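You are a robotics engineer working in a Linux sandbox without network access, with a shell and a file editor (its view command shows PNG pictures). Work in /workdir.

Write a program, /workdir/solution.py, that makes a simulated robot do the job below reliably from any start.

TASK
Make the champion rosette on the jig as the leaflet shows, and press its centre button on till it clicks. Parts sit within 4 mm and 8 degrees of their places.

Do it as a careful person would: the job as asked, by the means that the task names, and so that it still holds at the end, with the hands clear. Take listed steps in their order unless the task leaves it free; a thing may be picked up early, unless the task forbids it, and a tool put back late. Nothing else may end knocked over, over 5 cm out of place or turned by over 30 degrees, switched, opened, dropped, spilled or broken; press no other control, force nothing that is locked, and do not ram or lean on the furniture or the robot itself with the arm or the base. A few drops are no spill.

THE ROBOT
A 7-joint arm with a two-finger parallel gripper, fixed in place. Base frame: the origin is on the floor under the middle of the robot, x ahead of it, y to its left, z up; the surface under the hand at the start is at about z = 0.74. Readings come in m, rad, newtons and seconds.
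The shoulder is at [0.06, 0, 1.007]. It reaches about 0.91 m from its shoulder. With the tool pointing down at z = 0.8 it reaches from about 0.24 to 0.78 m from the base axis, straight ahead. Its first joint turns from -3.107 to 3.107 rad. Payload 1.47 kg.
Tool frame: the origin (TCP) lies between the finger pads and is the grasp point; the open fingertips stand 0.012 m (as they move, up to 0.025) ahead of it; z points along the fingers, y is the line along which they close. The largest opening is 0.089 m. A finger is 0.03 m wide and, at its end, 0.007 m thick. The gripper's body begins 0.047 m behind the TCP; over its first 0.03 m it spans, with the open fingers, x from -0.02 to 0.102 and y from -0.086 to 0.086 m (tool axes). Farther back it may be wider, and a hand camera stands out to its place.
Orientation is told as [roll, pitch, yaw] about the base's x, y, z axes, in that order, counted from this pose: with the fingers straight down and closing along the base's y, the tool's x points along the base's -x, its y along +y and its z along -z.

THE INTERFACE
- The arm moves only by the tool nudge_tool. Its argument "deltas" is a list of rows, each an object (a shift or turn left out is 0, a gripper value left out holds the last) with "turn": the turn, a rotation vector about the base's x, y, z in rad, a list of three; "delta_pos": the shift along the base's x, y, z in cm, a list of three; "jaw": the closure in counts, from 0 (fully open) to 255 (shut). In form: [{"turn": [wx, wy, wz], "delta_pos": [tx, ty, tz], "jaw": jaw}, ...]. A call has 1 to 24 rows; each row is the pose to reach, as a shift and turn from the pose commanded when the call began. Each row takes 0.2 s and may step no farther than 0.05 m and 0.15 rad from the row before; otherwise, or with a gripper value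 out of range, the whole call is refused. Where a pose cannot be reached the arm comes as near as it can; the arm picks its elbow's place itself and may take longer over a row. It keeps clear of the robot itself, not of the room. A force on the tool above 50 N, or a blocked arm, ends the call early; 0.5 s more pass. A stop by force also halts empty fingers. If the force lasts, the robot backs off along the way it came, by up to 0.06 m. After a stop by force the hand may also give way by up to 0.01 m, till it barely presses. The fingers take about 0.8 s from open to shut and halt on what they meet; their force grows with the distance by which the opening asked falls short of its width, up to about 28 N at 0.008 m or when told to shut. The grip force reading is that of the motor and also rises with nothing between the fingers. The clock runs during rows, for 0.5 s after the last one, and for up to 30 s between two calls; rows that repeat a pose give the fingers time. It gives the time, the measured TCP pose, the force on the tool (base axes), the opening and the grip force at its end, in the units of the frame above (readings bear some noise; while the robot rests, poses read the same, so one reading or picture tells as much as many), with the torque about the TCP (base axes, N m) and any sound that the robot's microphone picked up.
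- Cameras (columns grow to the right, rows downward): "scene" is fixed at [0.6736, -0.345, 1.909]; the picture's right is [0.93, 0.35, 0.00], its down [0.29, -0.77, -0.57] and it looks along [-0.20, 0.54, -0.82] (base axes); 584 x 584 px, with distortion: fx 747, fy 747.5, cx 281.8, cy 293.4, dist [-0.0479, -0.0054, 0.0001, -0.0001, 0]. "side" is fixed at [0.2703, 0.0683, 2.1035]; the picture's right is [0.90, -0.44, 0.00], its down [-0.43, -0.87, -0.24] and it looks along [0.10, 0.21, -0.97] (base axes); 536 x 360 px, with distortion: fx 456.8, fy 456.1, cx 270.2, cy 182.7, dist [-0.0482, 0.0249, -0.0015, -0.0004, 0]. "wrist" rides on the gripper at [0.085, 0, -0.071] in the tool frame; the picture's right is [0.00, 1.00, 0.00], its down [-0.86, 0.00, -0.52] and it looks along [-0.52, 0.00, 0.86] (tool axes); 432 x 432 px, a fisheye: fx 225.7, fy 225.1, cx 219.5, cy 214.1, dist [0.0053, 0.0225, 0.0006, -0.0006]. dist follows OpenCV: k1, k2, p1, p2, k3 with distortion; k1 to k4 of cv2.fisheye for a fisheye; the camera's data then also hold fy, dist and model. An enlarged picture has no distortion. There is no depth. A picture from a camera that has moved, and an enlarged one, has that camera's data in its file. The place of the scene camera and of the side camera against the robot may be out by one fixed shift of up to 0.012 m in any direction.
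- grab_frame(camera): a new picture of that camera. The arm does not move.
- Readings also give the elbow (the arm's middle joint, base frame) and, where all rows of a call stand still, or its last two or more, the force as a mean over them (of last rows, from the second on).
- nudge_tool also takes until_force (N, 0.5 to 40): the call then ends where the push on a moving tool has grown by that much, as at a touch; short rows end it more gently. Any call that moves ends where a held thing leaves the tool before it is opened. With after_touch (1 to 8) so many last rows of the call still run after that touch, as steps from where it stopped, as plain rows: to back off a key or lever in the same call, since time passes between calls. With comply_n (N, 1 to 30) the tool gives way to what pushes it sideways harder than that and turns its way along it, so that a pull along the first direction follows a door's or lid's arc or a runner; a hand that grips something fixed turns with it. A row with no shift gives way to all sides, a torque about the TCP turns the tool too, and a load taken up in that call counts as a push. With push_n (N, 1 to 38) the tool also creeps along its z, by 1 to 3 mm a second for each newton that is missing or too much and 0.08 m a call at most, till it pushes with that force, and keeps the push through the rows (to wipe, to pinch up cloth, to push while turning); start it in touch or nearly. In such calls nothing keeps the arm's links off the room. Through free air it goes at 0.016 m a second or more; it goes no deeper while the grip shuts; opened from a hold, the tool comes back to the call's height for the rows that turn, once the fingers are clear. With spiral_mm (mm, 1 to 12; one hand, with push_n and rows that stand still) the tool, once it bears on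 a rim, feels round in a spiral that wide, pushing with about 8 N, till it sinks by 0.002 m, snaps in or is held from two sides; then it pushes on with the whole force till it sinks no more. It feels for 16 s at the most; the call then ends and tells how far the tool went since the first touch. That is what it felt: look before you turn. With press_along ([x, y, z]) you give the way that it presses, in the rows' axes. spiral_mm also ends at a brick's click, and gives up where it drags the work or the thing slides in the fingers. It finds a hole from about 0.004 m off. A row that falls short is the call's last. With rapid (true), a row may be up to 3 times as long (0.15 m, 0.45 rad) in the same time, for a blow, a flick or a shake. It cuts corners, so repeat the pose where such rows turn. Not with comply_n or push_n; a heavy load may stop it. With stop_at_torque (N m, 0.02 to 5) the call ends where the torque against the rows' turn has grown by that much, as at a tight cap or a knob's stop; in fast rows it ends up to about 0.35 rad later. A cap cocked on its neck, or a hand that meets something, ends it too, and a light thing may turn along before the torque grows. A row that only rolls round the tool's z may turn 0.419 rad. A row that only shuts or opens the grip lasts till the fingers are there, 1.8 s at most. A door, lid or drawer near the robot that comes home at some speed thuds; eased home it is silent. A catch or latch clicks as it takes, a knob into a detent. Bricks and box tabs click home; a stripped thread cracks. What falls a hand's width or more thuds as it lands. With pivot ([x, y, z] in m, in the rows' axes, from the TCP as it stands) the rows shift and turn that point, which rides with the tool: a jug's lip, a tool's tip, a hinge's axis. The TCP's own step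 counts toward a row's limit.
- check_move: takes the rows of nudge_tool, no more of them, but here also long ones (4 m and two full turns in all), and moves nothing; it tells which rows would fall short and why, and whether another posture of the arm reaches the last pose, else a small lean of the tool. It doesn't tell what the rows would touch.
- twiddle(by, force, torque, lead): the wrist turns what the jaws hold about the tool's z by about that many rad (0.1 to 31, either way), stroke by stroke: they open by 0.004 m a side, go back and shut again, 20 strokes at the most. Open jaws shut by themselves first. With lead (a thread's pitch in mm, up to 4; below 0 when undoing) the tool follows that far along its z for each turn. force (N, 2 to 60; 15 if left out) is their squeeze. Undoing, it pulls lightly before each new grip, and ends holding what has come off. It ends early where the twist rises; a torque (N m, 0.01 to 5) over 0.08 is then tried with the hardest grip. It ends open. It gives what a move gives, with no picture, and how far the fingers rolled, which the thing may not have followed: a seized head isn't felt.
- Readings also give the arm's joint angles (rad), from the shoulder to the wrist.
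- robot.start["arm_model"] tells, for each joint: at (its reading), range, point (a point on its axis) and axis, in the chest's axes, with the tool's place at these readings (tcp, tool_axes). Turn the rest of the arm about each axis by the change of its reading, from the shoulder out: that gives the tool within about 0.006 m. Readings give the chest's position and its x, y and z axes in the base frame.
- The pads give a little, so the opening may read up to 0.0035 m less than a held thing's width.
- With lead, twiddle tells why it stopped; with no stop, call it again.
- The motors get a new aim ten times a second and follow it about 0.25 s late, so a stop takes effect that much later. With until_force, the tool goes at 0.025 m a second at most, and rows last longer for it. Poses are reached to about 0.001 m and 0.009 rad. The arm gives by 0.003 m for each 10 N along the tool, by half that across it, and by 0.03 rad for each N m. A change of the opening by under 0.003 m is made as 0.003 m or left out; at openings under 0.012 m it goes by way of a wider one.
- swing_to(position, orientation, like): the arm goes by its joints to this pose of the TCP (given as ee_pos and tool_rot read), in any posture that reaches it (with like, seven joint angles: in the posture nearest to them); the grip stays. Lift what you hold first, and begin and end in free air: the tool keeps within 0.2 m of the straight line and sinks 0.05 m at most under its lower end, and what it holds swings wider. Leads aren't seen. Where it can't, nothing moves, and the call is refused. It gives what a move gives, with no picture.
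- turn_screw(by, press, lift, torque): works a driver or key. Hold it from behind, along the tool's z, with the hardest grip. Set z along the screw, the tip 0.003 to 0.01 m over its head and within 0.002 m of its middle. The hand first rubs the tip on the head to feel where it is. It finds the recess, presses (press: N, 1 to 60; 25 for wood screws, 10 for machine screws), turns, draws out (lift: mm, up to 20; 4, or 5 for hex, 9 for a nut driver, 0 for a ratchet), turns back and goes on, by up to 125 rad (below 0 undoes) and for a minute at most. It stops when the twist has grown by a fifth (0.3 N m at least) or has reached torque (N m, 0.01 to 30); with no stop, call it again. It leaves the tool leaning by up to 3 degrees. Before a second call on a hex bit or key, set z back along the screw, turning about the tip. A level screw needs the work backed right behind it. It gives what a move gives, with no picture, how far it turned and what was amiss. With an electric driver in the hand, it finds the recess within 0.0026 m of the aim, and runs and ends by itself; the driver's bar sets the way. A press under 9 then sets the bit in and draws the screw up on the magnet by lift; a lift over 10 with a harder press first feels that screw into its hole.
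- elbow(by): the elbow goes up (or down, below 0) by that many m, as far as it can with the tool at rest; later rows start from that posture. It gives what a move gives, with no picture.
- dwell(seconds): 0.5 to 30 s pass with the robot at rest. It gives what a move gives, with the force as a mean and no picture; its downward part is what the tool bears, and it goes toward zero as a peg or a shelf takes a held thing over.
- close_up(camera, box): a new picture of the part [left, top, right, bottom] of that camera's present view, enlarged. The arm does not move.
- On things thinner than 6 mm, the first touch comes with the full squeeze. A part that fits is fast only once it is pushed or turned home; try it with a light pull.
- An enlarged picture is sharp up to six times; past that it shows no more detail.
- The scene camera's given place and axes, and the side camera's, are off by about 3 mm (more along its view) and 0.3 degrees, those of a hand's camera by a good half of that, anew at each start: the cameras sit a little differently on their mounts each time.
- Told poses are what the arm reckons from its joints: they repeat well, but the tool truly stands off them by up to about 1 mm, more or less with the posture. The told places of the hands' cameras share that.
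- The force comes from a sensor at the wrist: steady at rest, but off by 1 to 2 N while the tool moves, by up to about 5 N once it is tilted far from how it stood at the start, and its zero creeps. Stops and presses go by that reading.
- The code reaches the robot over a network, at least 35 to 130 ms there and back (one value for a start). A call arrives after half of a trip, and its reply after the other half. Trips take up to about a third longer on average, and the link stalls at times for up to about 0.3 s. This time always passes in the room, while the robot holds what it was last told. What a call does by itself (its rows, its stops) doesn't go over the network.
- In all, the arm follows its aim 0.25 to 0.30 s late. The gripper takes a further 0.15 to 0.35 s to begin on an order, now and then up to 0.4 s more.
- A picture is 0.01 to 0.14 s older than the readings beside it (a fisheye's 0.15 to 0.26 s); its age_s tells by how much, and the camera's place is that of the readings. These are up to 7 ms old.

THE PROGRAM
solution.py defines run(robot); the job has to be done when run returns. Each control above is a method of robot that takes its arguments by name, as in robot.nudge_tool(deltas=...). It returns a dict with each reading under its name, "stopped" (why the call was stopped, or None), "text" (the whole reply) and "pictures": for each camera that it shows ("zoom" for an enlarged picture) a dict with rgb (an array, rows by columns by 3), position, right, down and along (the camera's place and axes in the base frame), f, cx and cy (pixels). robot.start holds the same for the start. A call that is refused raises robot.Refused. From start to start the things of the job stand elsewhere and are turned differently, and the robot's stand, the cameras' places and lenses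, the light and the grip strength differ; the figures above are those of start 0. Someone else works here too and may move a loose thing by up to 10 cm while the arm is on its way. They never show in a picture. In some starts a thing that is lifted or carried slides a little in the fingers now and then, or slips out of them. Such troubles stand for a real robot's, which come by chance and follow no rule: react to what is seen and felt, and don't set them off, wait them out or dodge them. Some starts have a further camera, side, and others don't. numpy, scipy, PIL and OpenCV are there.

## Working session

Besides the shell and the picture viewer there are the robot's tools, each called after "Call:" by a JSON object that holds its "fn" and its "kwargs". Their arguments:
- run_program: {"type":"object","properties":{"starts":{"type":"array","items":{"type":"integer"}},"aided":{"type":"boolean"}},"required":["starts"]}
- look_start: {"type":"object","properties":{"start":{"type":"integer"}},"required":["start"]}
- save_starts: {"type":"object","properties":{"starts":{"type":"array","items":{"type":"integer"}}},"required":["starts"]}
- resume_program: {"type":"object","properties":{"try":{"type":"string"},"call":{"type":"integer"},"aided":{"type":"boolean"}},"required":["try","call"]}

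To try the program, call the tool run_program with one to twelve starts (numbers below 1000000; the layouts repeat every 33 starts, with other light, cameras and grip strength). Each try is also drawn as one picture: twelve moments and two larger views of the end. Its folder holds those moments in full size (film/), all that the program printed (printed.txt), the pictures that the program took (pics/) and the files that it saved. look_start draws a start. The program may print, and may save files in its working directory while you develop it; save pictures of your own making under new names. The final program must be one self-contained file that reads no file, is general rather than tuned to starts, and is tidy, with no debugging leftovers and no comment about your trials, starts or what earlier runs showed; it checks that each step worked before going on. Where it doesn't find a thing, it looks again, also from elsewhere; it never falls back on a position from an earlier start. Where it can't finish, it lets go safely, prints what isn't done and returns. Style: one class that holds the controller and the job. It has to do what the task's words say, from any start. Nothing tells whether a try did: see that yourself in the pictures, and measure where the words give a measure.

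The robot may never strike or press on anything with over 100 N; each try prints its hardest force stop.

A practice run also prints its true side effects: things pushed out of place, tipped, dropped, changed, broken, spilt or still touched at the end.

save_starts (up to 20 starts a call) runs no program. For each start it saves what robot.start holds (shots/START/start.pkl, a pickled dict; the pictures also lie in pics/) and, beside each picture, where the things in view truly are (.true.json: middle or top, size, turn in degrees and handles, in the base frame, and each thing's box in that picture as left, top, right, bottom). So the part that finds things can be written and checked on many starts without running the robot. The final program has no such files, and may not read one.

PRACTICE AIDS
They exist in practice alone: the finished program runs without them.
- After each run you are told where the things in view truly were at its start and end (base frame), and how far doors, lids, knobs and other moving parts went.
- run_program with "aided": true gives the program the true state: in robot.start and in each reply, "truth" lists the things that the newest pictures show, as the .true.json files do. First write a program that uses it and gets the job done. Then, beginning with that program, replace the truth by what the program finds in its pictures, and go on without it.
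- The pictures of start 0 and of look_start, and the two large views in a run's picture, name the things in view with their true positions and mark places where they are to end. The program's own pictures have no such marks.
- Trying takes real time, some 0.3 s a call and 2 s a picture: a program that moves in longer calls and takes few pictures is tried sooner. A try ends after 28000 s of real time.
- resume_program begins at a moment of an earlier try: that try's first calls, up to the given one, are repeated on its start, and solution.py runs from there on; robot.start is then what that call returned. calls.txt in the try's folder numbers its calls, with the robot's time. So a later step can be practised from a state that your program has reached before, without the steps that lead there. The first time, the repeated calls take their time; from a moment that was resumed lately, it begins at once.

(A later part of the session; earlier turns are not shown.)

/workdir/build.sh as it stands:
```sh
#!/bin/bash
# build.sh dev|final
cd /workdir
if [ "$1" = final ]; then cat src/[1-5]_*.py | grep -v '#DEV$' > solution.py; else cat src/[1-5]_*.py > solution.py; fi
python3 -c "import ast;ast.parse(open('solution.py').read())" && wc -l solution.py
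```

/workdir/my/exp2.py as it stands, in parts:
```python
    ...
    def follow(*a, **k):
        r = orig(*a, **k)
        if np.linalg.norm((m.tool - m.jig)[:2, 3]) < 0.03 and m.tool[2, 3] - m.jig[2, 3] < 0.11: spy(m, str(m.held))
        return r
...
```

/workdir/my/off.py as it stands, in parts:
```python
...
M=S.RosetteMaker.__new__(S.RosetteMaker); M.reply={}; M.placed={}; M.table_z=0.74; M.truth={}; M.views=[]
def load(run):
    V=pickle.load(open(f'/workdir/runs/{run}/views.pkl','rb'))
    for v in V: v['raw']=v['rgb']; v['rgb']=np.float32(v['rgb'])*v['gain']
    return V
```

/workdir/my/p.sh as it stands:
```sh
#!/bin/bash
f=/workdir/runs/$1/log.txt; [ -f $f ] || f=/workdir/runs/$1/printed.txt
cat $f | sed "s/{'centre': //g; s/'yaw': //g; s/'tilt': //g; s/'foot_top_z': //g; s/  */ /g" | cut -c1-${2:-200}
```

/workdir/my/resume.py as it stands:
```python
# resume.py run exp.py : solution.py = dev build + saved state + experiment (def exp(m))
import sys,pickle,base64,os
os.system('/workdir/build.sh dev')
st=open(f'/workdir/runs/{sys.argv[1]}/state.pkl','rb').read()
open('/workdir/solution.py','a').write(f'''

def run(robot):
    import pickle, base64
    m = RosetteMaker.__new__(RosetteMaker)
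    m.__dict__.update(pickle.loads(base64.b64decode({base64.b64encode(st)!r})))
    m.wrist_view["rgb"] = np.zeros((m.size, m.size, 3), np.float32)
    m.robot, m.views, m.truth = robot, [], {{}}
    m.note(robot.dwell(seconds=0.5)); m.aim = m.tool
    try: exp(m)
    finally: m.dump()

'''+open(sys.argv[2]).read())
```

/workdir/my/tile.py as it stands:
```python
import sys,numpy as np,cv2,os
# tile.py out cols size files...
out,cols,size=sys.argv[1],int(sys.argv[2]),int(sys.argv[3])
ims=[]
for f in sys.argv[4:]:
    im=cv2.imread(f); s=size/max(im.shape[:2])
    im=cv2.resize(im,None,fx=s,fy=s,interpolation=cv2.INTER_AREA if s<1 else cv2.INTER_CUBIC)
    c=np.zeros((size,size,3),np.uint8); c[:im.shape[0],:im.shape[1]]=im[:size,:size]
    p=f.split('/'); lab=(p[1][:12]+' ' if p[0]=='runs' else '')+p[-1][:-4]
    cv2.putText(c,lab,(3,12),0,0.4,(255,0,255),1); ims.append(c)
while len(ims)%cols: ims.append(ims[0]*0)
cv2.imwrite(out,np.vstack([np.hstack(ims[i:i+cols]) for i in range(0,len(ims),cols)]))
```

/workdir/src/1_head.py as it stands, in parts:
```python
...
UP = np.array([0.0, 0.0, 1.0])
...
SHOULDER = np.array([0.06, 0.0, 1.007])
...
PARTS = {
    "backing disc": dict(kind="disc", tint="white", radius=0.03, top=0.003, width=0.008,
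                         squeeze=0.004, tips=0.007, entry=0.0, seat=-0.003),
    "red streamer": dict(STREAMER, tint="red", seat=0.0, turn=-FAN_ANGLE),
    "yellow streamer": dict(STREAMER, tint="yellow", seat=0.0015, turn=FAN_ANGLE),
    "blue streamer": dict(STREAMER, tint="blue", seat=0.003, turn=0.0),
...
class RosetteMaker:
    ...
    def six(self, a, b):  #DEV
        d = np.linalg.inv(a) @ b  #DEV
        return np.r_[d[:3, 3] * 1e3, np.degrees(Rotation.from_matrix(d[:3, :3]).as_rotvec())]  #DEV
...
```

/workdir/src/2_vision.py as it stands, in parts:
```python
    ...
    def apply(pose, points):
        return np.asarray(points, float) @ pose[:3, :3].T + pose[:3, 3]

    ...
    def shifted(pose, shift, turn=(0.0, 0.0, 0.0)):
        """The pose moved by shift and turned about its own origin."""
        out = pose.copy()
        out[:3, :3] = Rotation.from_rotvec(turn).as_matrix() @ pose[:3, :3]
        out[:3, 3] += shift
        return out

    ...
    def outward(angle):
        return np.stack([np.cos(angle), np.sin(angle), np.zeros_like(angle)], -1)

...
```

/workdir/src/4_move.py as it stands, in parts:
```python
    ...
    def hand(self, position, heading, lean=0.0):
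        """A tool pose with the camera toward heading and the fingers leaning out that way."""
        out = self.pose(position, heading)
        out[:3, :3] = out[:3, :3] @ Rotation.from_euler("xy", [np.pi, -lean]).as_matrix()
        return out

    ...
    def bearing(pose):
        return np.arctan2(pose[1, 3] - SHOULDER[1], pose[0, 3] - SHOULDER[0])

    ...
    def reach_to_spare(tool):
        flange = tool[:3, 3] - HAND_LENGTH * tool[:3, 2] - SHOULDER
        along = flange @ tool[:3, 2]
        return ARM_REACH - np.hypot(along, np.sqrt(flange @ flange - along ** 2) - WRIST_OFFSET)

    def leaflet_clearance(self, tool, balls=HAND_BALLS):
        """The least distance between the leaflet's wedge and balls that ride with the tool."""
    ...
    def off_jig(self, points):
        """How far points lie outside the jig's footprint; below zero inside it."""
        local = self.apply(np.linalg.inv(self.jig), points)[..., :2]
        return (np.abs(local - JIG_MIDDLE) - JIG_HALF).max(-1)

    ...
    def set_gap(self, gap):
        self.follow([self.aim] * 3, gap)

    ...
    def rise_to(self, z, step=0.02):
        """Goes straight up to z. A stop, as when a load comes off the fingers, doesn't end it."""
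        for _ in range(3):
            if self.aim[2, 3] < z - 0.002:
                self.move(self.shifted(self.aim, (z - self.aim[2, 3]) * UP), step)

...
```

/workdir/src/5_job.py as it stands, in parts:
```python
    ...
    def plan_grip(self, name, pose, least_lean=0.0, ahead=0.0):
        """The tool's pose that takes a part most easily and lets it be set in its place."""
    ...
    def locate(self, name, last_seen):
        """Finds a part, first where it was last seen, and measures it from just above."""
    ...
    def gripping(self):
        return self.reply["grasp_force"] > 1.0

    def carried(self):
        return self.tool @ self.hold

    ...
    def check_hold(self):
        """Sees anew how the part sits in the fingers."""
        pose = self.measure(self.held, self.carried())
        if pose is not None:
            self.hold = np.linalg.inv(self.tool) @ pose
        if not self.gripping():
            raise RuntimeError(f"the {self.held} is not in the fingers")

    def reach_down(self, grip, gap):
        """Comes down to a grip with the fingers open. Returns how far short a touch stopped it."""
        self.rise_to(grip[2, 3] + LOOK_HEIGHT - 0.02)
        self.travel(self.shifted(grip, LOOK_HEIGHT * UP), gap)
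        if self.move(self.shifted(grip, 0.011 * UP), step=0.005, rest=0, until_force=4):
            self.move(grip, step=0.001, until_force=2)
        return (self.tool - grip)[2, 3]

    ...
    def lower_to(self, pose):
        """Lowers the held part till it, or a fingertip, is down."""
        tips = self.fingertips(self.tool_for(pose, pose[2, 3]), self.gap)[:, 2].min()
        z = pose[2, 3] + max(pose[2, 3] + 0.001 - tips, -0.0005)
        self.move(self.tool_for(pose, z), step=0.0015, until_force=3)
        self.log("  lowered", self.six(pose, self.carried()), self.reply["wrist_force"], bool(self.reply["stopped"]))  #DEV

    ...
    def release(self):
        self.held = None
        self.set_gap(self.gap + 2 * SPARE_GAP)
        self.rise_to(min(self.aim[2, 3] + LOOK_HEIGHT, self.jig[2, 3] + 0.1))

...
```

```bash
cd /workdir && my/p.sh 017_start116 220 | tail -60; ls runs/017_start116 runs/017_start116/pics | tail -40
```

```text
[225.3] fit 1.0 [ 1.71 1.2 -0.02 0. -0. 0. ] 1.0 [-0.14 -0.12 -0.28]
[234.0] take gap 23.2 13.2 [0.3, 0.4, -0.1] lean 0.162 turn -0.154 short -0.039 ahead 0.0
[234.0] measure red frill held [0.341, 0.211, 0.748], -66.0, 0, [0.74, 0.755]}
[234.0] fit 0.952 [-0.21 0.63 -0.05 0. -0. 0. ] 0.959 [-0.24 -0.18 -0.3 ]
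[239.1] measure red frill held [0.325, 0.467, 0.804], -32.0, 0, [0.796, 0.812]}
[239.1] fit 0.882 [ 0.12 -0.4 -0.04 -0. -0. 0. ] 0.882 [-0.19 -0.14 -0.24]
[241.1] measure red frill held [0.325, 0.467, 0.791], -32.0, 0, [0.783, 0.799]}
[241.1] fit 0.903 [-0.39 0.43 -0.04 -0. 0. -0. ] 0.903 [-0.2 -0.15 -0.25]
[245.6] tap red frill [ 0.62 0.27 -4.35] [0.1, 0.3, -0.1] False [ 0.28 -0.84 -0. ]
[245.6] measure red frill held [0.325, 0.468, 0.782], -32.0, 1, [0.774, 0.791]}
[245.6] fit 0.924 [ 0.04 -0.16 0.02 -0. 0.01 -0. ] 0.924 [0.1 0.07 0.12]
[245.6] STARTED red frill 0
[248.2] lowered [-0.31 0.01 -0.13 -0.28 -0.2 0.06] [0.1, 0.4, -0.1] False
[251.5] measure red frill [0.325, 0.466, 0.771], -32.0, 0, [0.764, 0.779]}
[251.5] fit 1.0 [-0.51 -0.09 0.01 0. 0. -0. ] 1.0 [0.14 0.1 0.25]
[251.5] PLACE red frill [-0.52 -0.03 0.01 0. 0. -6.7 ]
[253.7] TAIL red streamer 0.394 -0.3
[253.7] TAIL yellow streamer 0.398 -0.3
[253.7] TAIL blue streamer 0.595 0.3
[253.7] yellow frill spotted 0.962 [577.54 216.45 739.5 ]
[257.8] near 0.858 [-3. -3. 0.]
[257.8] measure yellow frill [0.576, 0.213, 0.746], 3.0, 0, [0.74, 0.752]}
[257.8] fit 1.0 [ 0.81 -0.03 -0.05 0. -0. 0. ] 1.0 [-0.24 -0.11 -0.42]
[266.5] take gap 29.9 10.9 [0.1, 0.5, -0.1] lean 0.172 turn -0.2 short 0.109 ahead 0.0
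[266.5] measure yellow frill held [0.576, 0.213, 0.746], 3.0, 0, [0.74, 0.752]}
[266.5] fit 0.936 [-0.16 -0.08 -0.07 -0. 0. -0. ] 0.936 [-0.27 -0.11 -0.3 ]
[272.0] measure yellow frill held [0.325, 0.467, 0.802], 55.0, 0, [0.796, 0.808]}
[272.0] fit 0.836 [ 0.71 -0.18 -0.09 -0. -0. -0. ] 0.836 [-0.32 -0.13 -0.35]
[274.3] measure yellow frill held [0.324, 0.466, 0.789], 55.0, 0, [0.783, 0.795]}
[274.3] fit 0.8 [-0.56 0.26 -0.03 -0. 0.01 0. ] 0.793 [-0.14 -0.05 -0.15]
[278.8] tap yellow frill [-0.25 -0. -5.43] [0.0, 0.1, 0.0] False [ 0.04 0.36 -0. ]
[278.8] measure yellow frill held [0.325, 0.466, 0.78], 55.0, 0, [0.773, 0.786]}
[278.8] fit 0.857 [ 0.49 0.12 -0.06 -0. -0. -0. ] 0.857 [-0.24 -0.1 -0.27]
[278.8] STARTED yellow frill 0
[281.0] lowered [ 0. 0.1 0. -0.21 0.04 0.23] [1.2, 0.5, 1.6] False
[284.1] measure yellow frill [0.325, 0.467, 0.773], 55.0, 0, [0.767, 0.779]}
[284.1] fit 1.0 [-0.26 0.28 -0.02 -0. 0. -0. ] 1.0 [-0.18 -0.07 -0.29]
[284.1] PLACE yellow frill [-0.29 0.25 -0.02 -0. 0. 7.74]
[286.3] TAIL red streamer 0.4 -0.3
[286.3] TAIL yellow streamer 0.402 -0.6
[286.3] TAIL blue streamer 0.598 -0.1
[286.3] centre button spotted 0.732 [517.54 138.95 739.5 ]
[290.4] near 0.593 [-1.5 -3. 0. ]
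[290.4] measure centre button [0.517, 0.135, 0.747], -55.0, 0, [0.74, 0.753]}
[290.4] fit 1.0 [ 0.25 -0.51 -0.02 -0. 0. 0. ] 1.0 [-0.12 -0.04 -0.21]
[299.8] take gap 42.0 18.5 [0.3, 0.1, 0.1] lean 0.172 turn 19.739 short 0.266 ahead 0.0
[299.8] measure centre button held [0.517, 0.136, 0.747], -55.0, 0, [0.74, 0.754]}
[299.8] fit 1.0 [ 0.18 0.43 -0.05 0. -0. -0. ] 1.0 [-0.18 -0. -0.18]
[304.7] EXTRA {'stopped': 'stopped in row 11: the held thing left the tool; the commanded pose is now the measured one'}
[304.7] SETBACK centre button stopped in row 11: the held thing left the tool; the commanded pose is now the measured one
[307.6] measure centre button [0.421, 0.354, 0.747], 96.0, 180, [0.74, 0.753]}
[307.6] fit 0.319 [ 1.82 11.66 0.02 -0. 0. 0. ] 0.319 [ 1.1 -0.04 1.33]
[307.6] tilted 0.319 [ 8.12 0.48 9.12 1.98 -15.02 0. ]
[307.6] centre button below -0.043
[307.6] centre button spotted 0.147 [-17.46 -8.55 739.5 ]
[310.4] centre button spotted 0.236 [285.04 778.95 739.5 ]
[313.4] centre button spotted 0.201 [-14.96 -8.55 739.5 ]
[317.8] centre button spotted 0.187 [280.04 803.95 739.5 ]
[321.7] centre button spotted 0.149 [390.04 633.95 739.5 ]
[329.4] centre button spotted 0.13 [475.04 571.45 739.5 ]
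248_zoom.json
248_zoom.png
254_zoom.json
254_zoom.png
255_wrist.json
255_wrist.png
256_scene.json
256_scene.png
257_side.json
257_side.png
259_scene.json
259_scene.png
260_side.json
260_side.png
261_wrist.json
261_wrist.png
263_scene.json
263_scene.png
264_side.json
264_side.png
265_wrist.json
265_wrist.png
267_scene.json
267_scene.png
268_side.json
268_side.png
269_wrist.json
269_wrist.png
271_scene.json
271_scene.png
272_side.json
272_side.png
273_wrist.json
273_wrist.png
276_scene.json
276_scene.png
277_side.json
277_side.png
278_wrist.json
278_wrist.png
```

View /workdir/runs/017_start116/film.png

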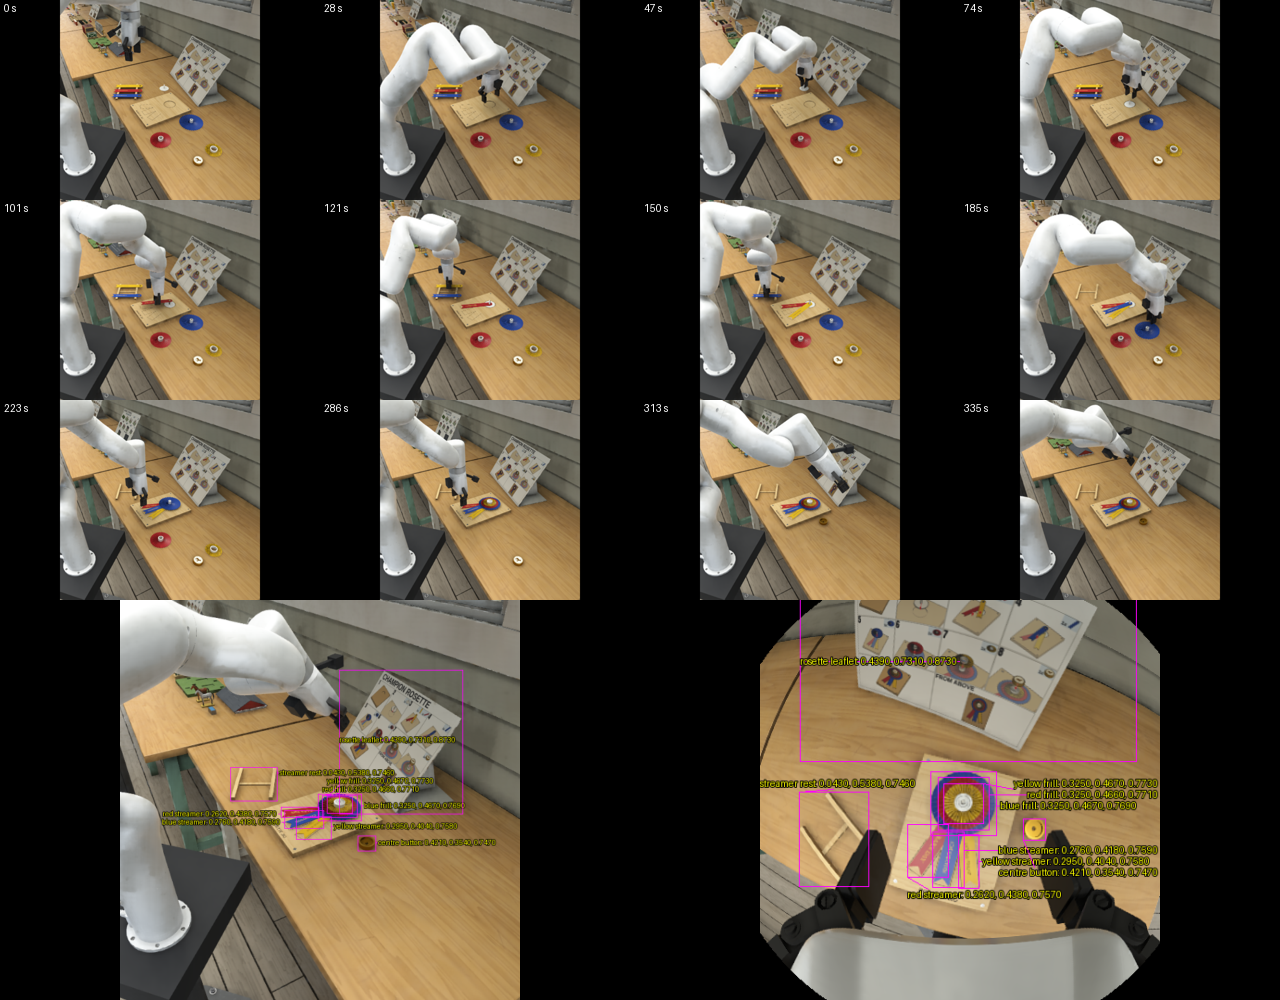

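```bash
cd /workdir && for s in 116 200 204; do echo == $s; my/p.sh 017_start$s 190 | grep -B7 -A4 SETBACK | grep -v "^--" | head -50; done
```

```text
== 116
[43.6] near 0.909 [-6. 0. 0.]
[43.6] measure backing disc [0.251, 0.641, 0.755], -23.0, 0, [0.74, 0.77]}
[43.6] fit 1.0 [1.5 0.03 0.01 0. 0. 0. ] 1.0 [0.01 0.03 0.06]
[52.5] take gap 8.1 22.5 [0.1, 0.0, 0.1] lean 0.115 turn -0.024 short -0.384 ahead 0.0
[52.5] measure backing disc held [0.25, 0.641, 0.755], -23.0, 0, [0.74, 0.77]}
[52.5] fit 0.927 [-0.59 -0.37 0.08 0. -0. 0. ] 0.927 [0.05 0.18 0.32]
[56.9] EXTRA {'stopped': 'stopped in row 7: the held thing left the tool; the commanded pose is now the measured one'}
[56.9] SETBACK backing disc stopped in row 7: the held thing left the tool; the commanded pose is now the measured one
[68.1] lowered [-0.15 -0.34 -0.82 -0.13 -0.26 -0.06] [0.1, 0.3, 0.0] False
[71.2] measure backing disc [0.325, 0.466, 0.768], -28.0, 0, [0.753, 0.783]}
[71.2] fit 0.0 [ 0. -0. 0. -0. 0. -0.] 0.0 [ 0. -0. 0.]
[71.2] tilted 0.0 [ 0. -0. 0. -0. 0. -0.]
[177.7] near 0.827 [-6. -4.5 0. ]
[177.7] measure blue frill [0.459, 0.367, 0.749], 130.0, 0, [0.74, 0.759]}
[177.7] fit 1.0 [ 2.12 3. -0. -0. 0. 0. ] 1.0 [-0.02 -0.02 -0.04]
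[186.3] take gap 9.6 0.0 [0.4, 0.4, 0.0] lean 0.292 turn -0.105 short 0.129 ahead 0.0
[186.3] measure blue frill held [0.448, 0.306, 0.749], 133.0, 0, [0.74, 0.759]}
[186.3] fit 0.0 [ 0. -0. 0. 0. 0. 0.] 0.0 [ 0. -0. 0.]
[186.3] tilted 0.158 [ 8.36 9.53 12.3 6.15 5.47 -0. ]
[186.3] SETBACK blue frill the blue frill is not in the fingers
[189.6] measure blue frill [0.448, 0.306, 0.749], 133.0, 0, [0.74, 0.759]}
[189.6] fit 0.131 [-4.92 0.78 -0.01 0. 0. 0. ] 0.126 [3.78 3.2 8.22]
[189.6] tilted 0.151 [-1.11 -0.96 0.97 -3.6 2.91 0. ]
[189.6] blue frill below 0.212
[290.4] near 0.593 [-1.5 -3. 0. ]
[290.4] measure centre button [0.517, 0.135, 0.747], -55.0, 0, [0.74, 0.753]}
[290.4] fit 1.0 [ 0.25 -0.51 -0.02 -0. 0. 0. ] 1.0 [-0.12 -0.04 -0.21]
[299.8] take gap 42.0 18.5 [0.3, 0.1, 0.1] lean 0.172 turn 19.739 short 0.266 ahead 0.0
[299.8] measure centre button held [0.517, 0.136, 0.747], -55.0, 0, [0.74, 0.754]}
[299.8] fit 1.0 [ 0.18 0.43 -0.05 0. -0. -0. ] 1.0 [-0.18 -0. -0.18]
[304.7] EXTRA {'stopped': 'stopped in row 11: the held thing left the tool; the commanded pose is now the measured one'}
[304.7] SETBACK centre button stopped in row 11: the held thing left the tool; the commanded pose is now the measured one
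[307.6] measure centre button [0.421, 0.354, 0.747], 96.0, 180, [0.74, 0.753]}
[307.6] fit 0.319 [ 1.82 11.66 0.02 -0. 0. 0. ] 0.319 [ 1.1 -0.04 1.33]
[307.6] tilted 0.319 [ 8.12 0.48 9.12 1.98 -15.02 0. ]
[307.6] centre button below -0.043
== 200
[247.6] near 0.942 [-6. -1.5 0. ]
[247.6] measure yellow frill [0.583, 0.103, 0.746], 28.0, 0, [0.74, 0.752]}
[247.6] fit 0.989 [ 0.06 -0.01 -0.08 -0. -0.01 0. ] 0.984 [-0.45 -0.1 -0.7 ]
[256.6] take gap 25.7 0.0 [-0.2, 0.1, 0.0] lean 0.256 turn 0.197 short -0.462 ahead 0.0
[256.6] measure yellow frill held [0.52, 0.156, 0.746], 33.0, 0, [0.74, 0.752]}
[256.6] fit 0.0 [ 0. -0. 0. -0. 0. 0.] 0.0 [ 0. -0. 0.]
[256.6] tilted 0.0 [ 0. -0. 0. -0. 0. 0.]
[256.6] SETBACK yellow frill the yellow frill is not in the fingers
[259.9] measure yellow frill [0.52, 0.156, 0.746], 33.0, 0, [0.74, 0.752]}
[259.9] fit 0.0 [ 0. -0. 0. -0. 0. 0.] 0.0 [ 0. -0. 0.]
[259.9] tilted 0.0 [ 0. -0. 0. -0. 0. 0.]
[259.9] yellow frill below 0.274
== 204
[172.5] near 0.87 [-3. -1.5 0. ]
[172.5] measure blue frill [0.626, 0.388, 0.749], -139.0, 0, [0.74, 0.759]}
[172.5] fit 1.0 [ 1.38 0.09 -0. 0. -0. 0. ] 1.0 [-0.05 -0.04 -0.1 ]
[181.2] take gap 10.4 0.0 [0.5, -0.1, 0.2] lean 0.181 turn 0.068 short -0.169 ahead 0.0
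[181.2] measure blue frill held [0.651, 0.302, 0.749], -140.0, 0, [0.74, 0.759]}
[181.2] fit 0.0 [ 0. 0. 0. 0. -0. 0.] 0.0 [0. 0. 0.]
[181.2] tilted 0.0 [ 0. 0. 0. 0. -0. 0.]
[181.2] SETBACK blue frill the blue frill is not in the fingers
[184.3] measure blue frill [0.651, 0.302, 0.749], -140.0, 0, [0.74, 0.759]}
[184.3] fit 0.0 [ 0. 0. 0. 0. -0. 0.] 0.0 [0. 0. 0.]
[184.3] tilted 0.0 [ 0. 0. 0. 0. -0. 0.]
[184.3] blue frill below 0.681
```

```bash
cd /workdir && python3 my/tile.py /tmp/a.png 3 430 runs/017_start116/pics/254_zoom.png runs/017_start116/pics/255_wrist.png runs/017_start116/pics/259_scene.png
```

```text
(no output)
```

View /tmp/a.png

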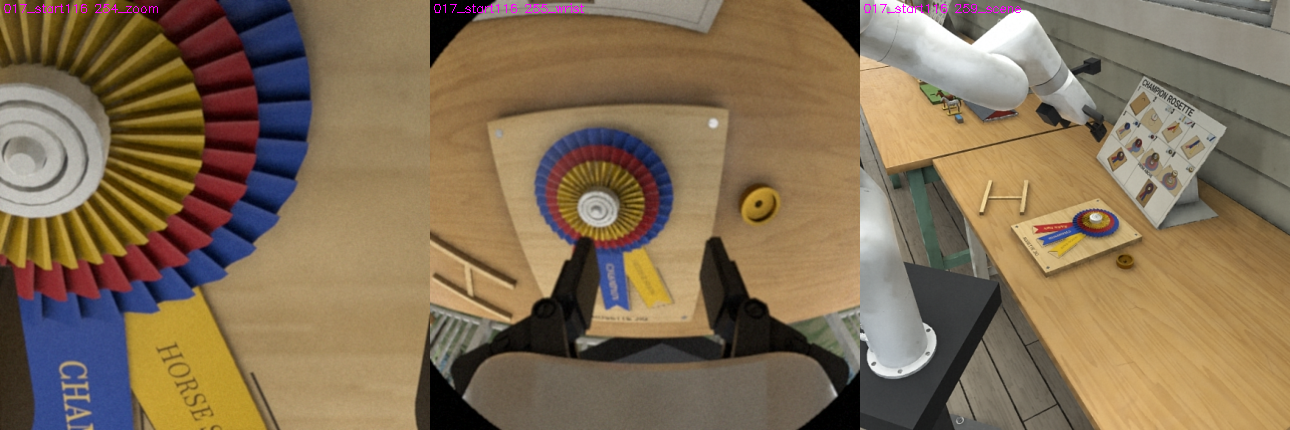

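```bash
cd /workdir && for s in 7 27; do echo == $s; my/p.sh 016_start$s 170 | grep -E "DROP|take|flat|SETBACK|SLID|measure .* streamer \[" | tail -32 | head -20; done; ls runs/016_start7/film | tail -4
```

```text
== 7
[111.8] measure red streamer [0.29, 0.538, 0.741], -52.0, 0, [0.74, 0.742]}
[113.8] measure red streamer [0.29, 0.538, 0.741], -52.0, 0, [0.74, 0.742]}
[129.2] SLID [-17.63 17.73 0. ] [0.7, -0.8, 2.7]
[133.3] measure red streamer [0.276, 0.553, 0.741], -51.0, 0, [0.74, 0.742]}
[142.4] flat
[144.9] take gap 20.9 0.0 [0.0, -0.1, 3.2] lean 19.997 turn -29.012 short 5.816 ahead 0.028
[144.9] SETBACK red streamer the red streamer is not in the fingers
[148.3] measure red streamer [0.276, 0.553, 0.741], -51.0, 0, [0.74, 0.742]}
[157.3] flat
[159.2] take gap 24.0 0.2 [0.1, -0.2, 1.8] lean 20.112 turn -31.773 short 6.646 ahead -0.028
[159.2] SETBACK red streamer the red streamer is not in the fingers
[162.5] measure red streamer [0.276, 0.553, 0.741], -52.0, 0, [0.74, 0.742]}
[169.5] flat
[169.5] SETBACK red streamer the fingers met something above the red streamer
[172.7] measure red streamer [0.276, 0.553, 0.741], -52.0, 0, [0.74, 0.742]}
[181.6] flat
[184.6] take gap 25.2 2.5 [-0.1, 0.1, 0.0] lean 20.169 turn -28.576 short 6.621 ahead 0.05
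[187.5] SETBACK red streamer the red streamer did not come up with the hand
[190.5] measure red streamer [0.277, 0.553, 0.741], -53.0, 0, [0.74, 0.742]}
[193.1] measure red streamer [0.277, 0.553, 0.741], -53.0, 0, [0.74, 0.742]}
== 27
[357.4] take gap 24.4 1.6 [-0.1, -1.0, 1.8] lean 19.825 turn -4.907 short 6.478 ahead 0.028
[359.6] SETBACK blue streamer the blue streamer did not come up with the hand
[362.7] measure blue streamer [0.431, 0.374, 0.758], -52.0, 2, [0.756, 0.761]}
[364.6] measure yellow streamer [0.506, 0.335, 0.758], -26.0, 1, [0.756, 0.76]}
[370.8] flat
[372.4] take gap 25.2 2.4 [0.4, -0.1, 1.1] lean 19.712 turn -7.235 short 6.514 ahead -0.028
[375.8] SETBACK blue streamer stopped in row 3: the held thing left the tool; the commanded pose is now the measured one
[378.7] measure blue streamer [0.482, 0.342, 0.759], -34.0, 3, [0.756, 0.762]}
[381.5] measure blue streamer [0.482, 0.342, 0.759], -34.0, 3, [0.756, 0.762]}
[383.9] measure yellow streamer [0.507, 0.335, 0.758], -27.0, 1, [0.756, 0.76]}
[390.1] flat
[392.0] take gap 24.8 2.2 [0.5, 0.0, 0.6] lean 20.226 turn 16.577 short 6.167 ahead 0.0
[394.5] SETBACK blue streamer the blue streamer did not come up with the hand
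[397.4] measure blue streamer [0.48, 0.343, 0.759], -35.0, 3, [0.756, 0.762]}
[399.3] measure yellow streamer [0.506, 0.335, 0.758], -27.0, 1, [0.756, 0.76]}
[405.5] flat
[407.4] take gap 25.2 2.3 [1.4, -3.8, 1.2] lean 19.826 turn 14.173 short 6.767 ahead 0.05
[410.3] SETBACK blue streamer the blue streamer did not come up with the hand
[413.1] measure blue streamer [0.48, 0.341, 0.759], -33.0, 3, [0.756, 0.762]}
[415.2] measure yellow streamer [0.505, 0.336, 0.758], -29.0, 1, [0.756, 0.76]}
08_155s.png
09_185s.png
10_221s.png
11_249s.png
```

```bash
cd /workdir && grep -n " 13[0-6]\.[0-9]" runs/016_start7/calls.txt | cut -c1-110; cat > /tmp/exp1.py <<'EOF'
def exp(m):
    name = "red streamer"; part = PARTS[name]
    m.held = None
    pose = m.locate(name, None)
    for lean, pre, sq in ((0.35, 0, .006), (0.35, 5, .006), (0.35, 10, .006), (0.6, 0, .006), (0.6, 5, .006), (0.0, 10, .006), (0.0, 20, .006), (0.15, 8, .006), (0.35, 5, .010), (0.78, 5, .006)):
        try:
            grip = m.plan_grip(name, pose @ m.pose((0, 0, -part["tips"])), lean, 0.0)
            short = m.reach_down(m.shifted(grip, -0.006 * UP), 0.038)
            f0 = m.reply["wrist_force"]
            if pre:
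                m.follow([m.aim] * 5, push_n=pre)
            f1 = m.reply["wrist_force"]
            m.set_gap(0.03 - sq)
            m.follow([m.aim] * 2)
            g = (round(m.gap * 1e3, 1), m.reply["grasp_force"], m.reply["wrist_force"])
            m.held, m.hold, m.source = name, np.linalg.inv(m.tool) @ pose, pose
            m.rise_to(m.aim[2, 3] + 0.02, step=0.004)
            m.follow([m.aim] * 4)
            print(lean, pre, sq, "short", round(short * 1e3, 1), f0[2], f1[2], g, "->", round(m.gap * 1e3, 1), m.reply["grasp_force"])
            if m.gripping():
                m.check_hold()
                print("    ", m.six(pose, m.carried()).round(1))
                m.lower_to(pose)
        except RuntimeError as e:
            print(lean, pre, sq, e)
        m.release()
        pose = m.locate(name, pose)
EOF
python3 my/resume.py 016_start7 /tmp/exp1.py
```

```text
82:82 130.3 s nudge_tool
83:83 131.3 s nudge_tool
84:84 133.3 s nudge_tool
85:85 133.4 s close_up
86:86 135.7 s nudge_tool
87:87 135.7 s close_up
1264 solution.py
```

Call:
{"fn": "resume_program", "kwargs": {"try": "016_start7", "call": 85, "aided": true}}

```text
start 7: the program ran to its end; ended at 338 s after 132 calls; force stops 0; side effects: none; picture: runs/018_start7/film.png
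truly, at the start (base frame, m): backing disc middle [0.07, 0.737, 0.755], turned -66.0 degrees; red streamer middle [0.19, 0.606, 0.753], turned -56.0 degrees; yellow streamer middle [0.159, 0.652, 0.753], turned -56.0 degrees; blue streamer middle [0.22, 0.56, 0.753], turned -56.0 degrees; blue frill middle [0.626, 0.422, 0.749], turned -153.0 degrees; red frill middle [0.723, 0.246, 0.748], turned 43.0 degrees; yellow frill middle [0.526, 0.315, 0.746], turned 66.0 degrees; centre button middle [0.446, 0.2, 0.747], turned 38.0 degrees; streamer rest middle [0.185, 0.603, 0.746], turned -56.0 degrees
truly, at the end (base frame, m): backing disc middle [0.431, 0.502, 0.768], turned -111.0 degrees; red streamer middle [0.275, 0.555, 0.741], turned -55.0 degrees; yellow streamer middle [0.141, 0.66, 0.753], turned -50.0 degrees; blue streamer middle [0.212, 0.576, 0.753], turned -50.0 degrees; blue frill middle [0.626, 0.422, 0.749], turned -153.0 degrees; red frill middle [0.723, 0.246, 0.748], turned 43.0 degrees; yellow frill middle [0.526, 0.315, 0.746], turned 66.0 degrees; centre button middle [0.446, 0.2, 0.747], turned 38.0 degrees; streamer rest middle [0.172, 0.615, 0.746], turned -50.0 degrees; rosette leaflet middle [0.585, 0.738, 0.873], turned -45.0 degrees
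0.35 0 0.006 short 6.7 0.4 0.4 (23.5, 0.0, [-0.2, 0.0, 0.2]) -> 23.5 0.1
0.35 5 0.006 short 6.6 0.6 4.3 (25.2, 2.3, [-1.0, 0.8, 4.5]) -> 24.7 2.4
     [-1.  -0.  19.8 -0.5  0.4 -0.1]
0.35 10 0.006 short 6.1 0.4 9.9 (24.5, 3.1, [0.5, 1.0, 6.6]) -> 24.0 2.7
     [-0.2 -0.6 20.6 -0.2  0.3 -0.1]
0.6 0 0.006 short 6.4 0.1 0.1 (25.2, 2.4, [-0.2, 0.4, 1.9]) -> 25.2 2.7
     [ 0.2 -0.7 19.7 -0.1 -0.   0.2]
0.6 5 0.006 short 6.4 0.1 3.6 (24.7, 2.7, [-0.3, -0.3, 5.5]) -> 24.7 3.0
     [-0.9 -0.7 19.6 -0.1  0.2  0.2]
0.0 10 0.006 short 6.3 0.5 8.2 (25.7, 5.5, [-0.4, -3.5, 11.2]) -> 23.5 0.2
0.0 20 0.006 short 6.6 0.0 16.3 (26.9, 11.1, [-2.8, -5.0, 20.8]) -> 24.0 0.1
0.15 8 0.006 short 6.2 0.6 7.0 (23.5, 4.2, [0.6, -0.6, 7.9]) -> 23.5 3.3
     [-0.5 -0.2 19.7 -0.1  0.2 -0.2]
0.35 5 0.01 short 6.3 0.2 3.8 (22.1, 6.3, [0.3, 0.5, 4.4]) -> 22.1 6.5
     [ 0.  -1.1 17.1 -0.2  0.2 -0.3]
0.78 5 0.006 short 6.0 0.6 3.9 (26.4, 4.4, [-0.1, -0.1, 1.2]) -> 24.5 0.0
```

```bash
cd /workdir; f=""; for s in 4 27 116 14; do f="$f $(ls runs/016_start$s/pics/*_wrist.png | tail -8 | head -1) $(ls runs/016_start$s/pics/*_zoom.png | tail -1)"; done; python3 my/tile.py /tmp/a.png 4 380 $f; for s in 4 116 14; do echo == $s; my/p.sh 016_start$s 150 | grep -E "DROP|take|flat|SETBACK|SLID|spotted|near|measure .* streamer \[" | tac | sed '/DROP/q' | tac | head -22; done
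```

```text
== 4
[137.6] DROP yellow streamer 0.282 [-24.12 230.93 47.47 0.02 -0.1 21.81]
[139.2] SETBACK yellow streamer test drop
[142.2] measure yellow streamer [0.154, 0.515, 0.754], -23.0, 3, [0.752, 0.755]}
[144.9] measure red streamer [0.298, 0.403, 0.757], -66.0, 0, [0.756, 0.757]}
[159.2] flat
[161.0] take gap 24.4 1.1 [1.5, -0.9, 1.7] lean 19.825 turn -13.196 short 5.74 ahead 0.0
[163.4] SETBACK yellow streamer the yellow streamer did not come up with the hand
[166.8] measure yellow streamer [0.151, 0.516, 0.754], -23.0, 3, [0.752, 0.755]}
[169.5] near 0.92 [ 1.11 -0.4 -0. ]
[169.5] measure yellow streamer [0.151, 0.516, 0.754], -23.0, 3, [0.752, 0.755]}
[172.8] measure red streamer [0.298, 0.403, 0.757], -66.0, 0, [0.756, 0.757]}
[186.8] flat
[188.4] take gap 24.1 0.5 [1.1, -1.5, 1.7] lean 20.512 turn -13.662 short 6.615 ahead 0.0
[188.4] SETBACK yellow streamer the yellow streamer is not in the fingers
[192.1] measure yellow streamer [0.139, 0.52, 0.753], -24.0, 3, [0.752, 0.755]}
[194.8] measure red streamer [0.298, 0.403, 0.757], -66.0, 0, [0.756, 0.757]}
[208.9] flat
[210.6] take gap 24.1 0.8 [0.8, -1.2, 1.7] lean 19.882 turn -14.998 short 6.549 ahead 0.028
[210.6] SETBACK yellow streamer the yellow streamer is not in the fingers
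[214.0] measure yellow streamer [0.129, 0.524, 0.754], -25.0, 3, [0.752, 0.755]}
[216.7] near 0.959 [ 1.09 -0.32 -0. ]
[216.7] measure yellow streamer [0.129, 0.524, 0.754], -25.0, 3, [0.752, 0.755]}
== 116
[139.1] DROP yellow streamer 0.437 [-32.6 146.35 46.64 0.07 0.12 -7.86]
[140.5] SETBACK yellow streamer test drop
[143.3] measure yellow streamer [0.144, 0.506, 0.754], -52.0, 0, [0.753, 0.755]}
[145.8] measure red streamer [0.262, 0.437, 0.757], -65.0, 0, [0.756, 0.757]}
[161.1] flat
[162.8] take gap 23.5 0.1 [0.6, 0.9, 2.3] lean 19.997 turn -42.343 short 0.307 ahead 0.0
[162.8] SETBACK yellow streamer the yellow streamer is not in the fingers
[166.5] measure yellow streamer [0.153, 0.497, 0.749], -39.0, 35, [0.74, 0.758]}
[169.2] near 0.698 [-0.58 -0.06 -0. ]
[169.2] measure yellow streamer [0.153, 0.497, 0.749], -39.0, 35, [0.74, 0.758]}
[169.2] yellow streamer spotted 0.694 [203.49 545.94 751.6 ]
[176.1] near 0.742 [-8.35 4.92 0. ]
[176.1] measure yellow streamer [0.153, 0.497, 0.749], -39.0, 35, [0.74, 0.758]}
[181.0] yellow streamer spotted 0.914 [199.29 550.66 751.6 ]
[187.8] near 0.729 [-4.54 0.51 0. ]
[187.8] measure yellow streamer [0.153, 0.497, 0.749], -39.0, 35, [0.74, 0.758]}
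[193.9] yellow streamer spotted 0.925 [199.43 550.81 751.6 ]
[201.8] near 0.722 [-4.88 -0.24 0. ]
[201.8] measure yellow streamer [0.153, 0.497, 0.749], -39.0, 35, [0.74, 0.758]}
[206.6] yellow streamer spotted 0.917 [199.34 550.82 751.6 ]
[213.4] near 0.727 [-4.87 0.35 0. ]
[213.4] measure yellow streamer [0.153, 0.497, 0.749], -39.0, 35, [0.74, 0.758]}
== 14
[90.6] DROP red streamer 0.66 [-19.21 96.42 46.46 -0.34 0.13 -7.47]
[92.2] SETBACK red streamer test drop
[95.4] measure red streamer [0.328, 0.412, 0.752], -53.0, 28, [0.74, 0.765]}
[109.4] SLID [-18.76 23.41 0. ] [1.1, -0.8, 2.8]
[113.1] measure red streamer [0.32, 0.424, 0.741], -45.0, 0, [0.74, 0.742]}
[127.5] SLID [-17.64 17.71 0. ] [0.7, -1.4, 3.5]
[131.1] measure red streamer [0.311, 0.436, 0.741], -44.0, 0, [0.74, 0.742]}
[140.0] flat
[141.7] take gap 25.6 1.5 [0.4, 0.3, 2.0] lean 19.882 turn -13.879 short 5.53 ahead 0.028
[144.7] SETBACK red streamer the red streamer did not come up with the hand
[147.6] measure red streamer [0.312, 0.438, 0.741], -44.0, 0, [0.74, 0.742]}
[156.6] flat
[158.3] take gap 25.3 2.8 [0.8, 0.1, 1.7] lean 20.111 turn -14.59 short 6.315 ahead -0.028
[162.1] SETBACK red streamer stopped in row 4: the held thing left the tool; the commanded pose is now the measured one
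[165.0] measure red streamer [0.322, 0.412, 0.753], -23.0, 18, [0.738, 0.767]}
[167.8] near 0.874 [-3.45 2.53 -0. ]
[167.8] measure red streamer [0.322, 0.412, 0.753], -23.0, 18, [0.738, 0.767]}
[181.8] SLID [-17.64 17.71 0. ] [0.3, 0.1, 0.3]
[185.2] measure red streamer [0.322, 0.412, 0.753], -23.0, 18, [0.738, 0.767]}
[187.4] near 0.88 [ 0.91 -1.86 -0. ]
[187.4] measure red streamer [0.322, 0.412, 0.753], -23.0, 18, [0.738, 0.767]}
[201.5] SLID [-17.64 17.71 0. ] [0.7, 0.2, 0.4]
```

View /tmp/a.png

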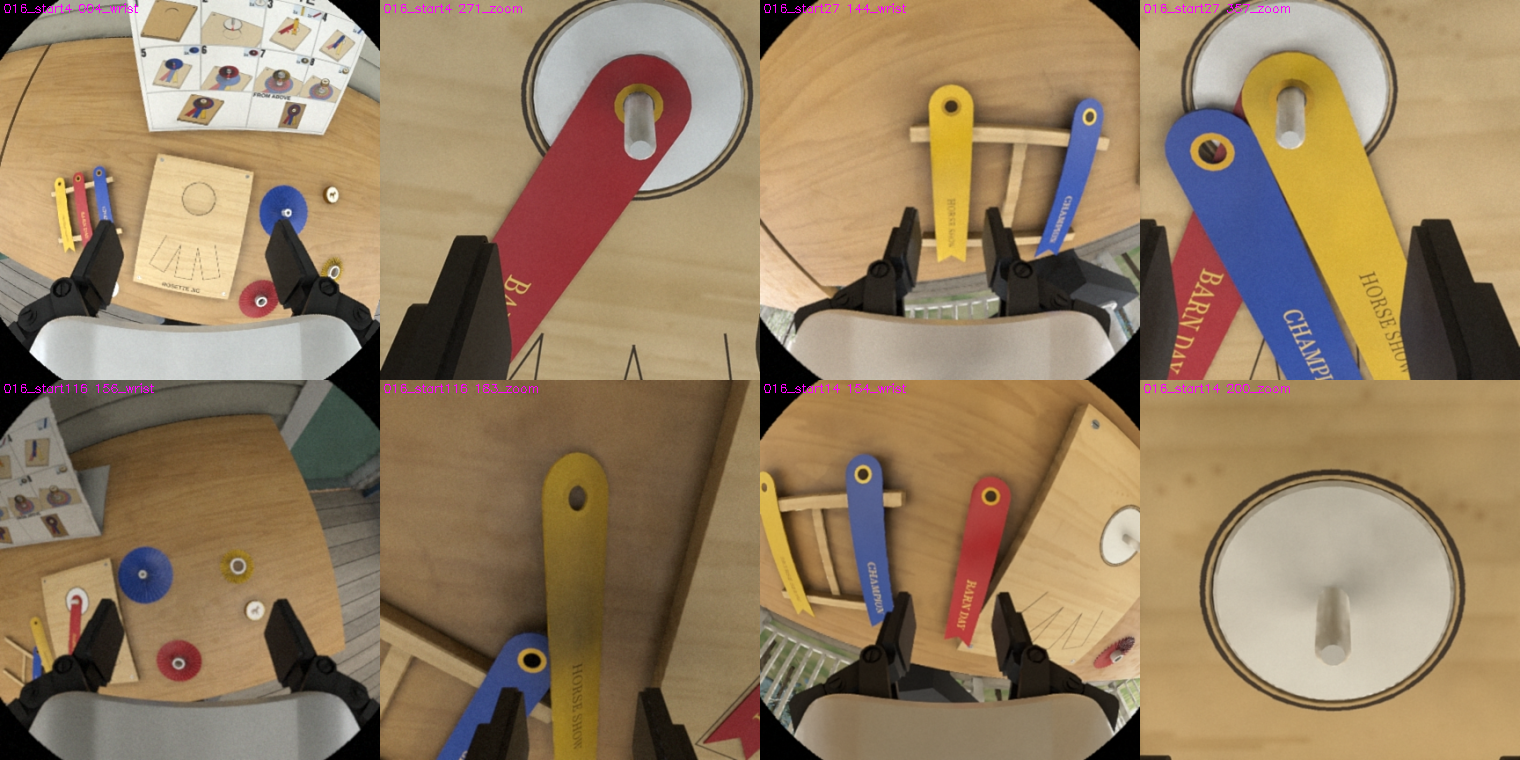

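```bash
cd /workdir && python3 - <<'EOF'
import pickle, numpy as np
T=pickle.load(open('my/truth.pkl','rb')); J=pickle.load(open('my/jigs.pkl','rb'))
k=list(T)[0]; print(type(T[k]), list(T[k])[:12] if isinstance(T[k],dict) else T[k][:1]); print(T[k]['blue frill'] if isinstance(T[k],dict) else ''); print(J[k])
EOF
cat my/drop.py; cat my/off.py
```

```text
<class 'dict'> ['backing disc', 'red streamer', 'yellow streamer', 'blue streamer', 'blue frill', 'red frill', 'yellow frill', 'centre button', 'streamer rest']
{'name': 'blue frill', 'centre': [0.607, 0.321, 0.749], 'size': [0.12, 0.12, 0.019], 'yaw': -22.0, 'tilt': 0, 'foot_top_z': [0.74, 0.759], 'box': [344, 349, 412, 409]}
(array([[ 0.70710678, -0.70710678,  0.        ,  0.465     ],
       [ 0.70710678,  0.70710678,  0.        ,  0.456     ],
       [ 0.        ,  0.        ,  1.        ,  0.756     ],
       [ 0.        ,  0.        ,  0.        ,  1.        ]]), array([[ 0.64278761, -0.76604444,  0.        ,  0.61416321],
       [ 0.76604444,  0.64278761,  0.        ,  0.55014563],
       [ 0.        ,  0.        ,  1.        ,  0.74      ],
       [ 0.        ,  0.        ,  0.        ,  1.        ]]))


def run(robot):
    m = RosetteMaker(robot)
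    rng = np.random.default_rng(int(abs(m.tool[0, 3]) * 1e4) + int(m.wrist_view["rgb"].sum()) % 1000)
    todo = set(rng.choice(list(PARTS), 4, replace=False))
    carry = m.carry_over
    def carry_over(pose):
        name = m.held
        if name not in todo:
            return carry(pose)
        todo.remove(name)
        share = rng.uniform(0.1, 1.0)
        src = m.carried()
        spot = m.shifted(src, share * (pose - src)[:3, 3], share * m.turn_between(src, pose))
        carry(spot)
        m.log("DROP", name, share, m.six(m.jig, m.carried()))
        print("DROP", name, round(share, 2), m.reply["t"])
        m.set_gap(m.gap + 0.012)
        raise RuntimeError("test drop")
    m.carry_over = carry_over
    try: m.make()
    finally:
        del m.carry_over
        m.dump()
import sys,pickle,numpy as np,importlib
sys.path.insert(0,'/workdir')
import solution as S
np.set_printoptions(suppress=True,precision=2,linewidth=200)
M=S.RosetteMaker.__new__(S.RosetteMaker); M.reply={}; M.placed={}; M.table_z=0.74; M.truth={}; M.views=[]
def load(run):
    V=pickle.load(open(f'/workdir/runs/{run}/views.pkl','rb'))
    for v in V: v['raw']=v['rgb']; v['rgb']=np.float32(v['rgb'])*v['gain']
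    return V
```

```bash
cd /workdir && ./build.sh dev && python3 - <<'EOF'
import sys; sys.path.insert(0,'my')
from off import *
T=pickle.load(open('my/truth.pkl','rb')); J=pickle.load(open('my/jigs.pkl','rb'))
from scipy.spatial import ConvexHull
out=[]
for k in T:
    M.jig,M.leaflet=J[k]
    P=np.array([T[k][n]['centre'] for n in ('blue frill','red frill','yellow frill','centre button')])
    mean=P.mean(0); b=M.bearing(M.pose(mean)); r=np.linalg.norm(mean[:2]-S.SHOULDER[:2])
    place=S.SHOULDER*[1,1,0]+0.53*M.outward(b)+.74*S.UP
    loc=M.apply(np.linalg.inv(M.jig),place)
    pl=M.apply(np.linalg.inv(M.jig),P)
    h1=M.hand(place+0.025*S.UP,b,1.1); h2=M.hand(place+0.03*S.UP,b,1.1-np.pi/2)
    out.append([r*1e3,loc[0]*1e3,loc[1]*1e3,pl[:,0].min()*1e3,M.off_jig(place)*1e3,M.reach_to_spare(h2)*1e3,M.leaflet_clearance(h2)*1e3])
out=np.array(out); print(out.min(0),out.max(0))
EOF
```

```text
1264 solution.py
[ 417.48 -188.68 -315.81 -241.07   90.4    65.42  110.76] [ 682.59   19.3  -190.4  -139.28  215.81   65.42  265.64]
```

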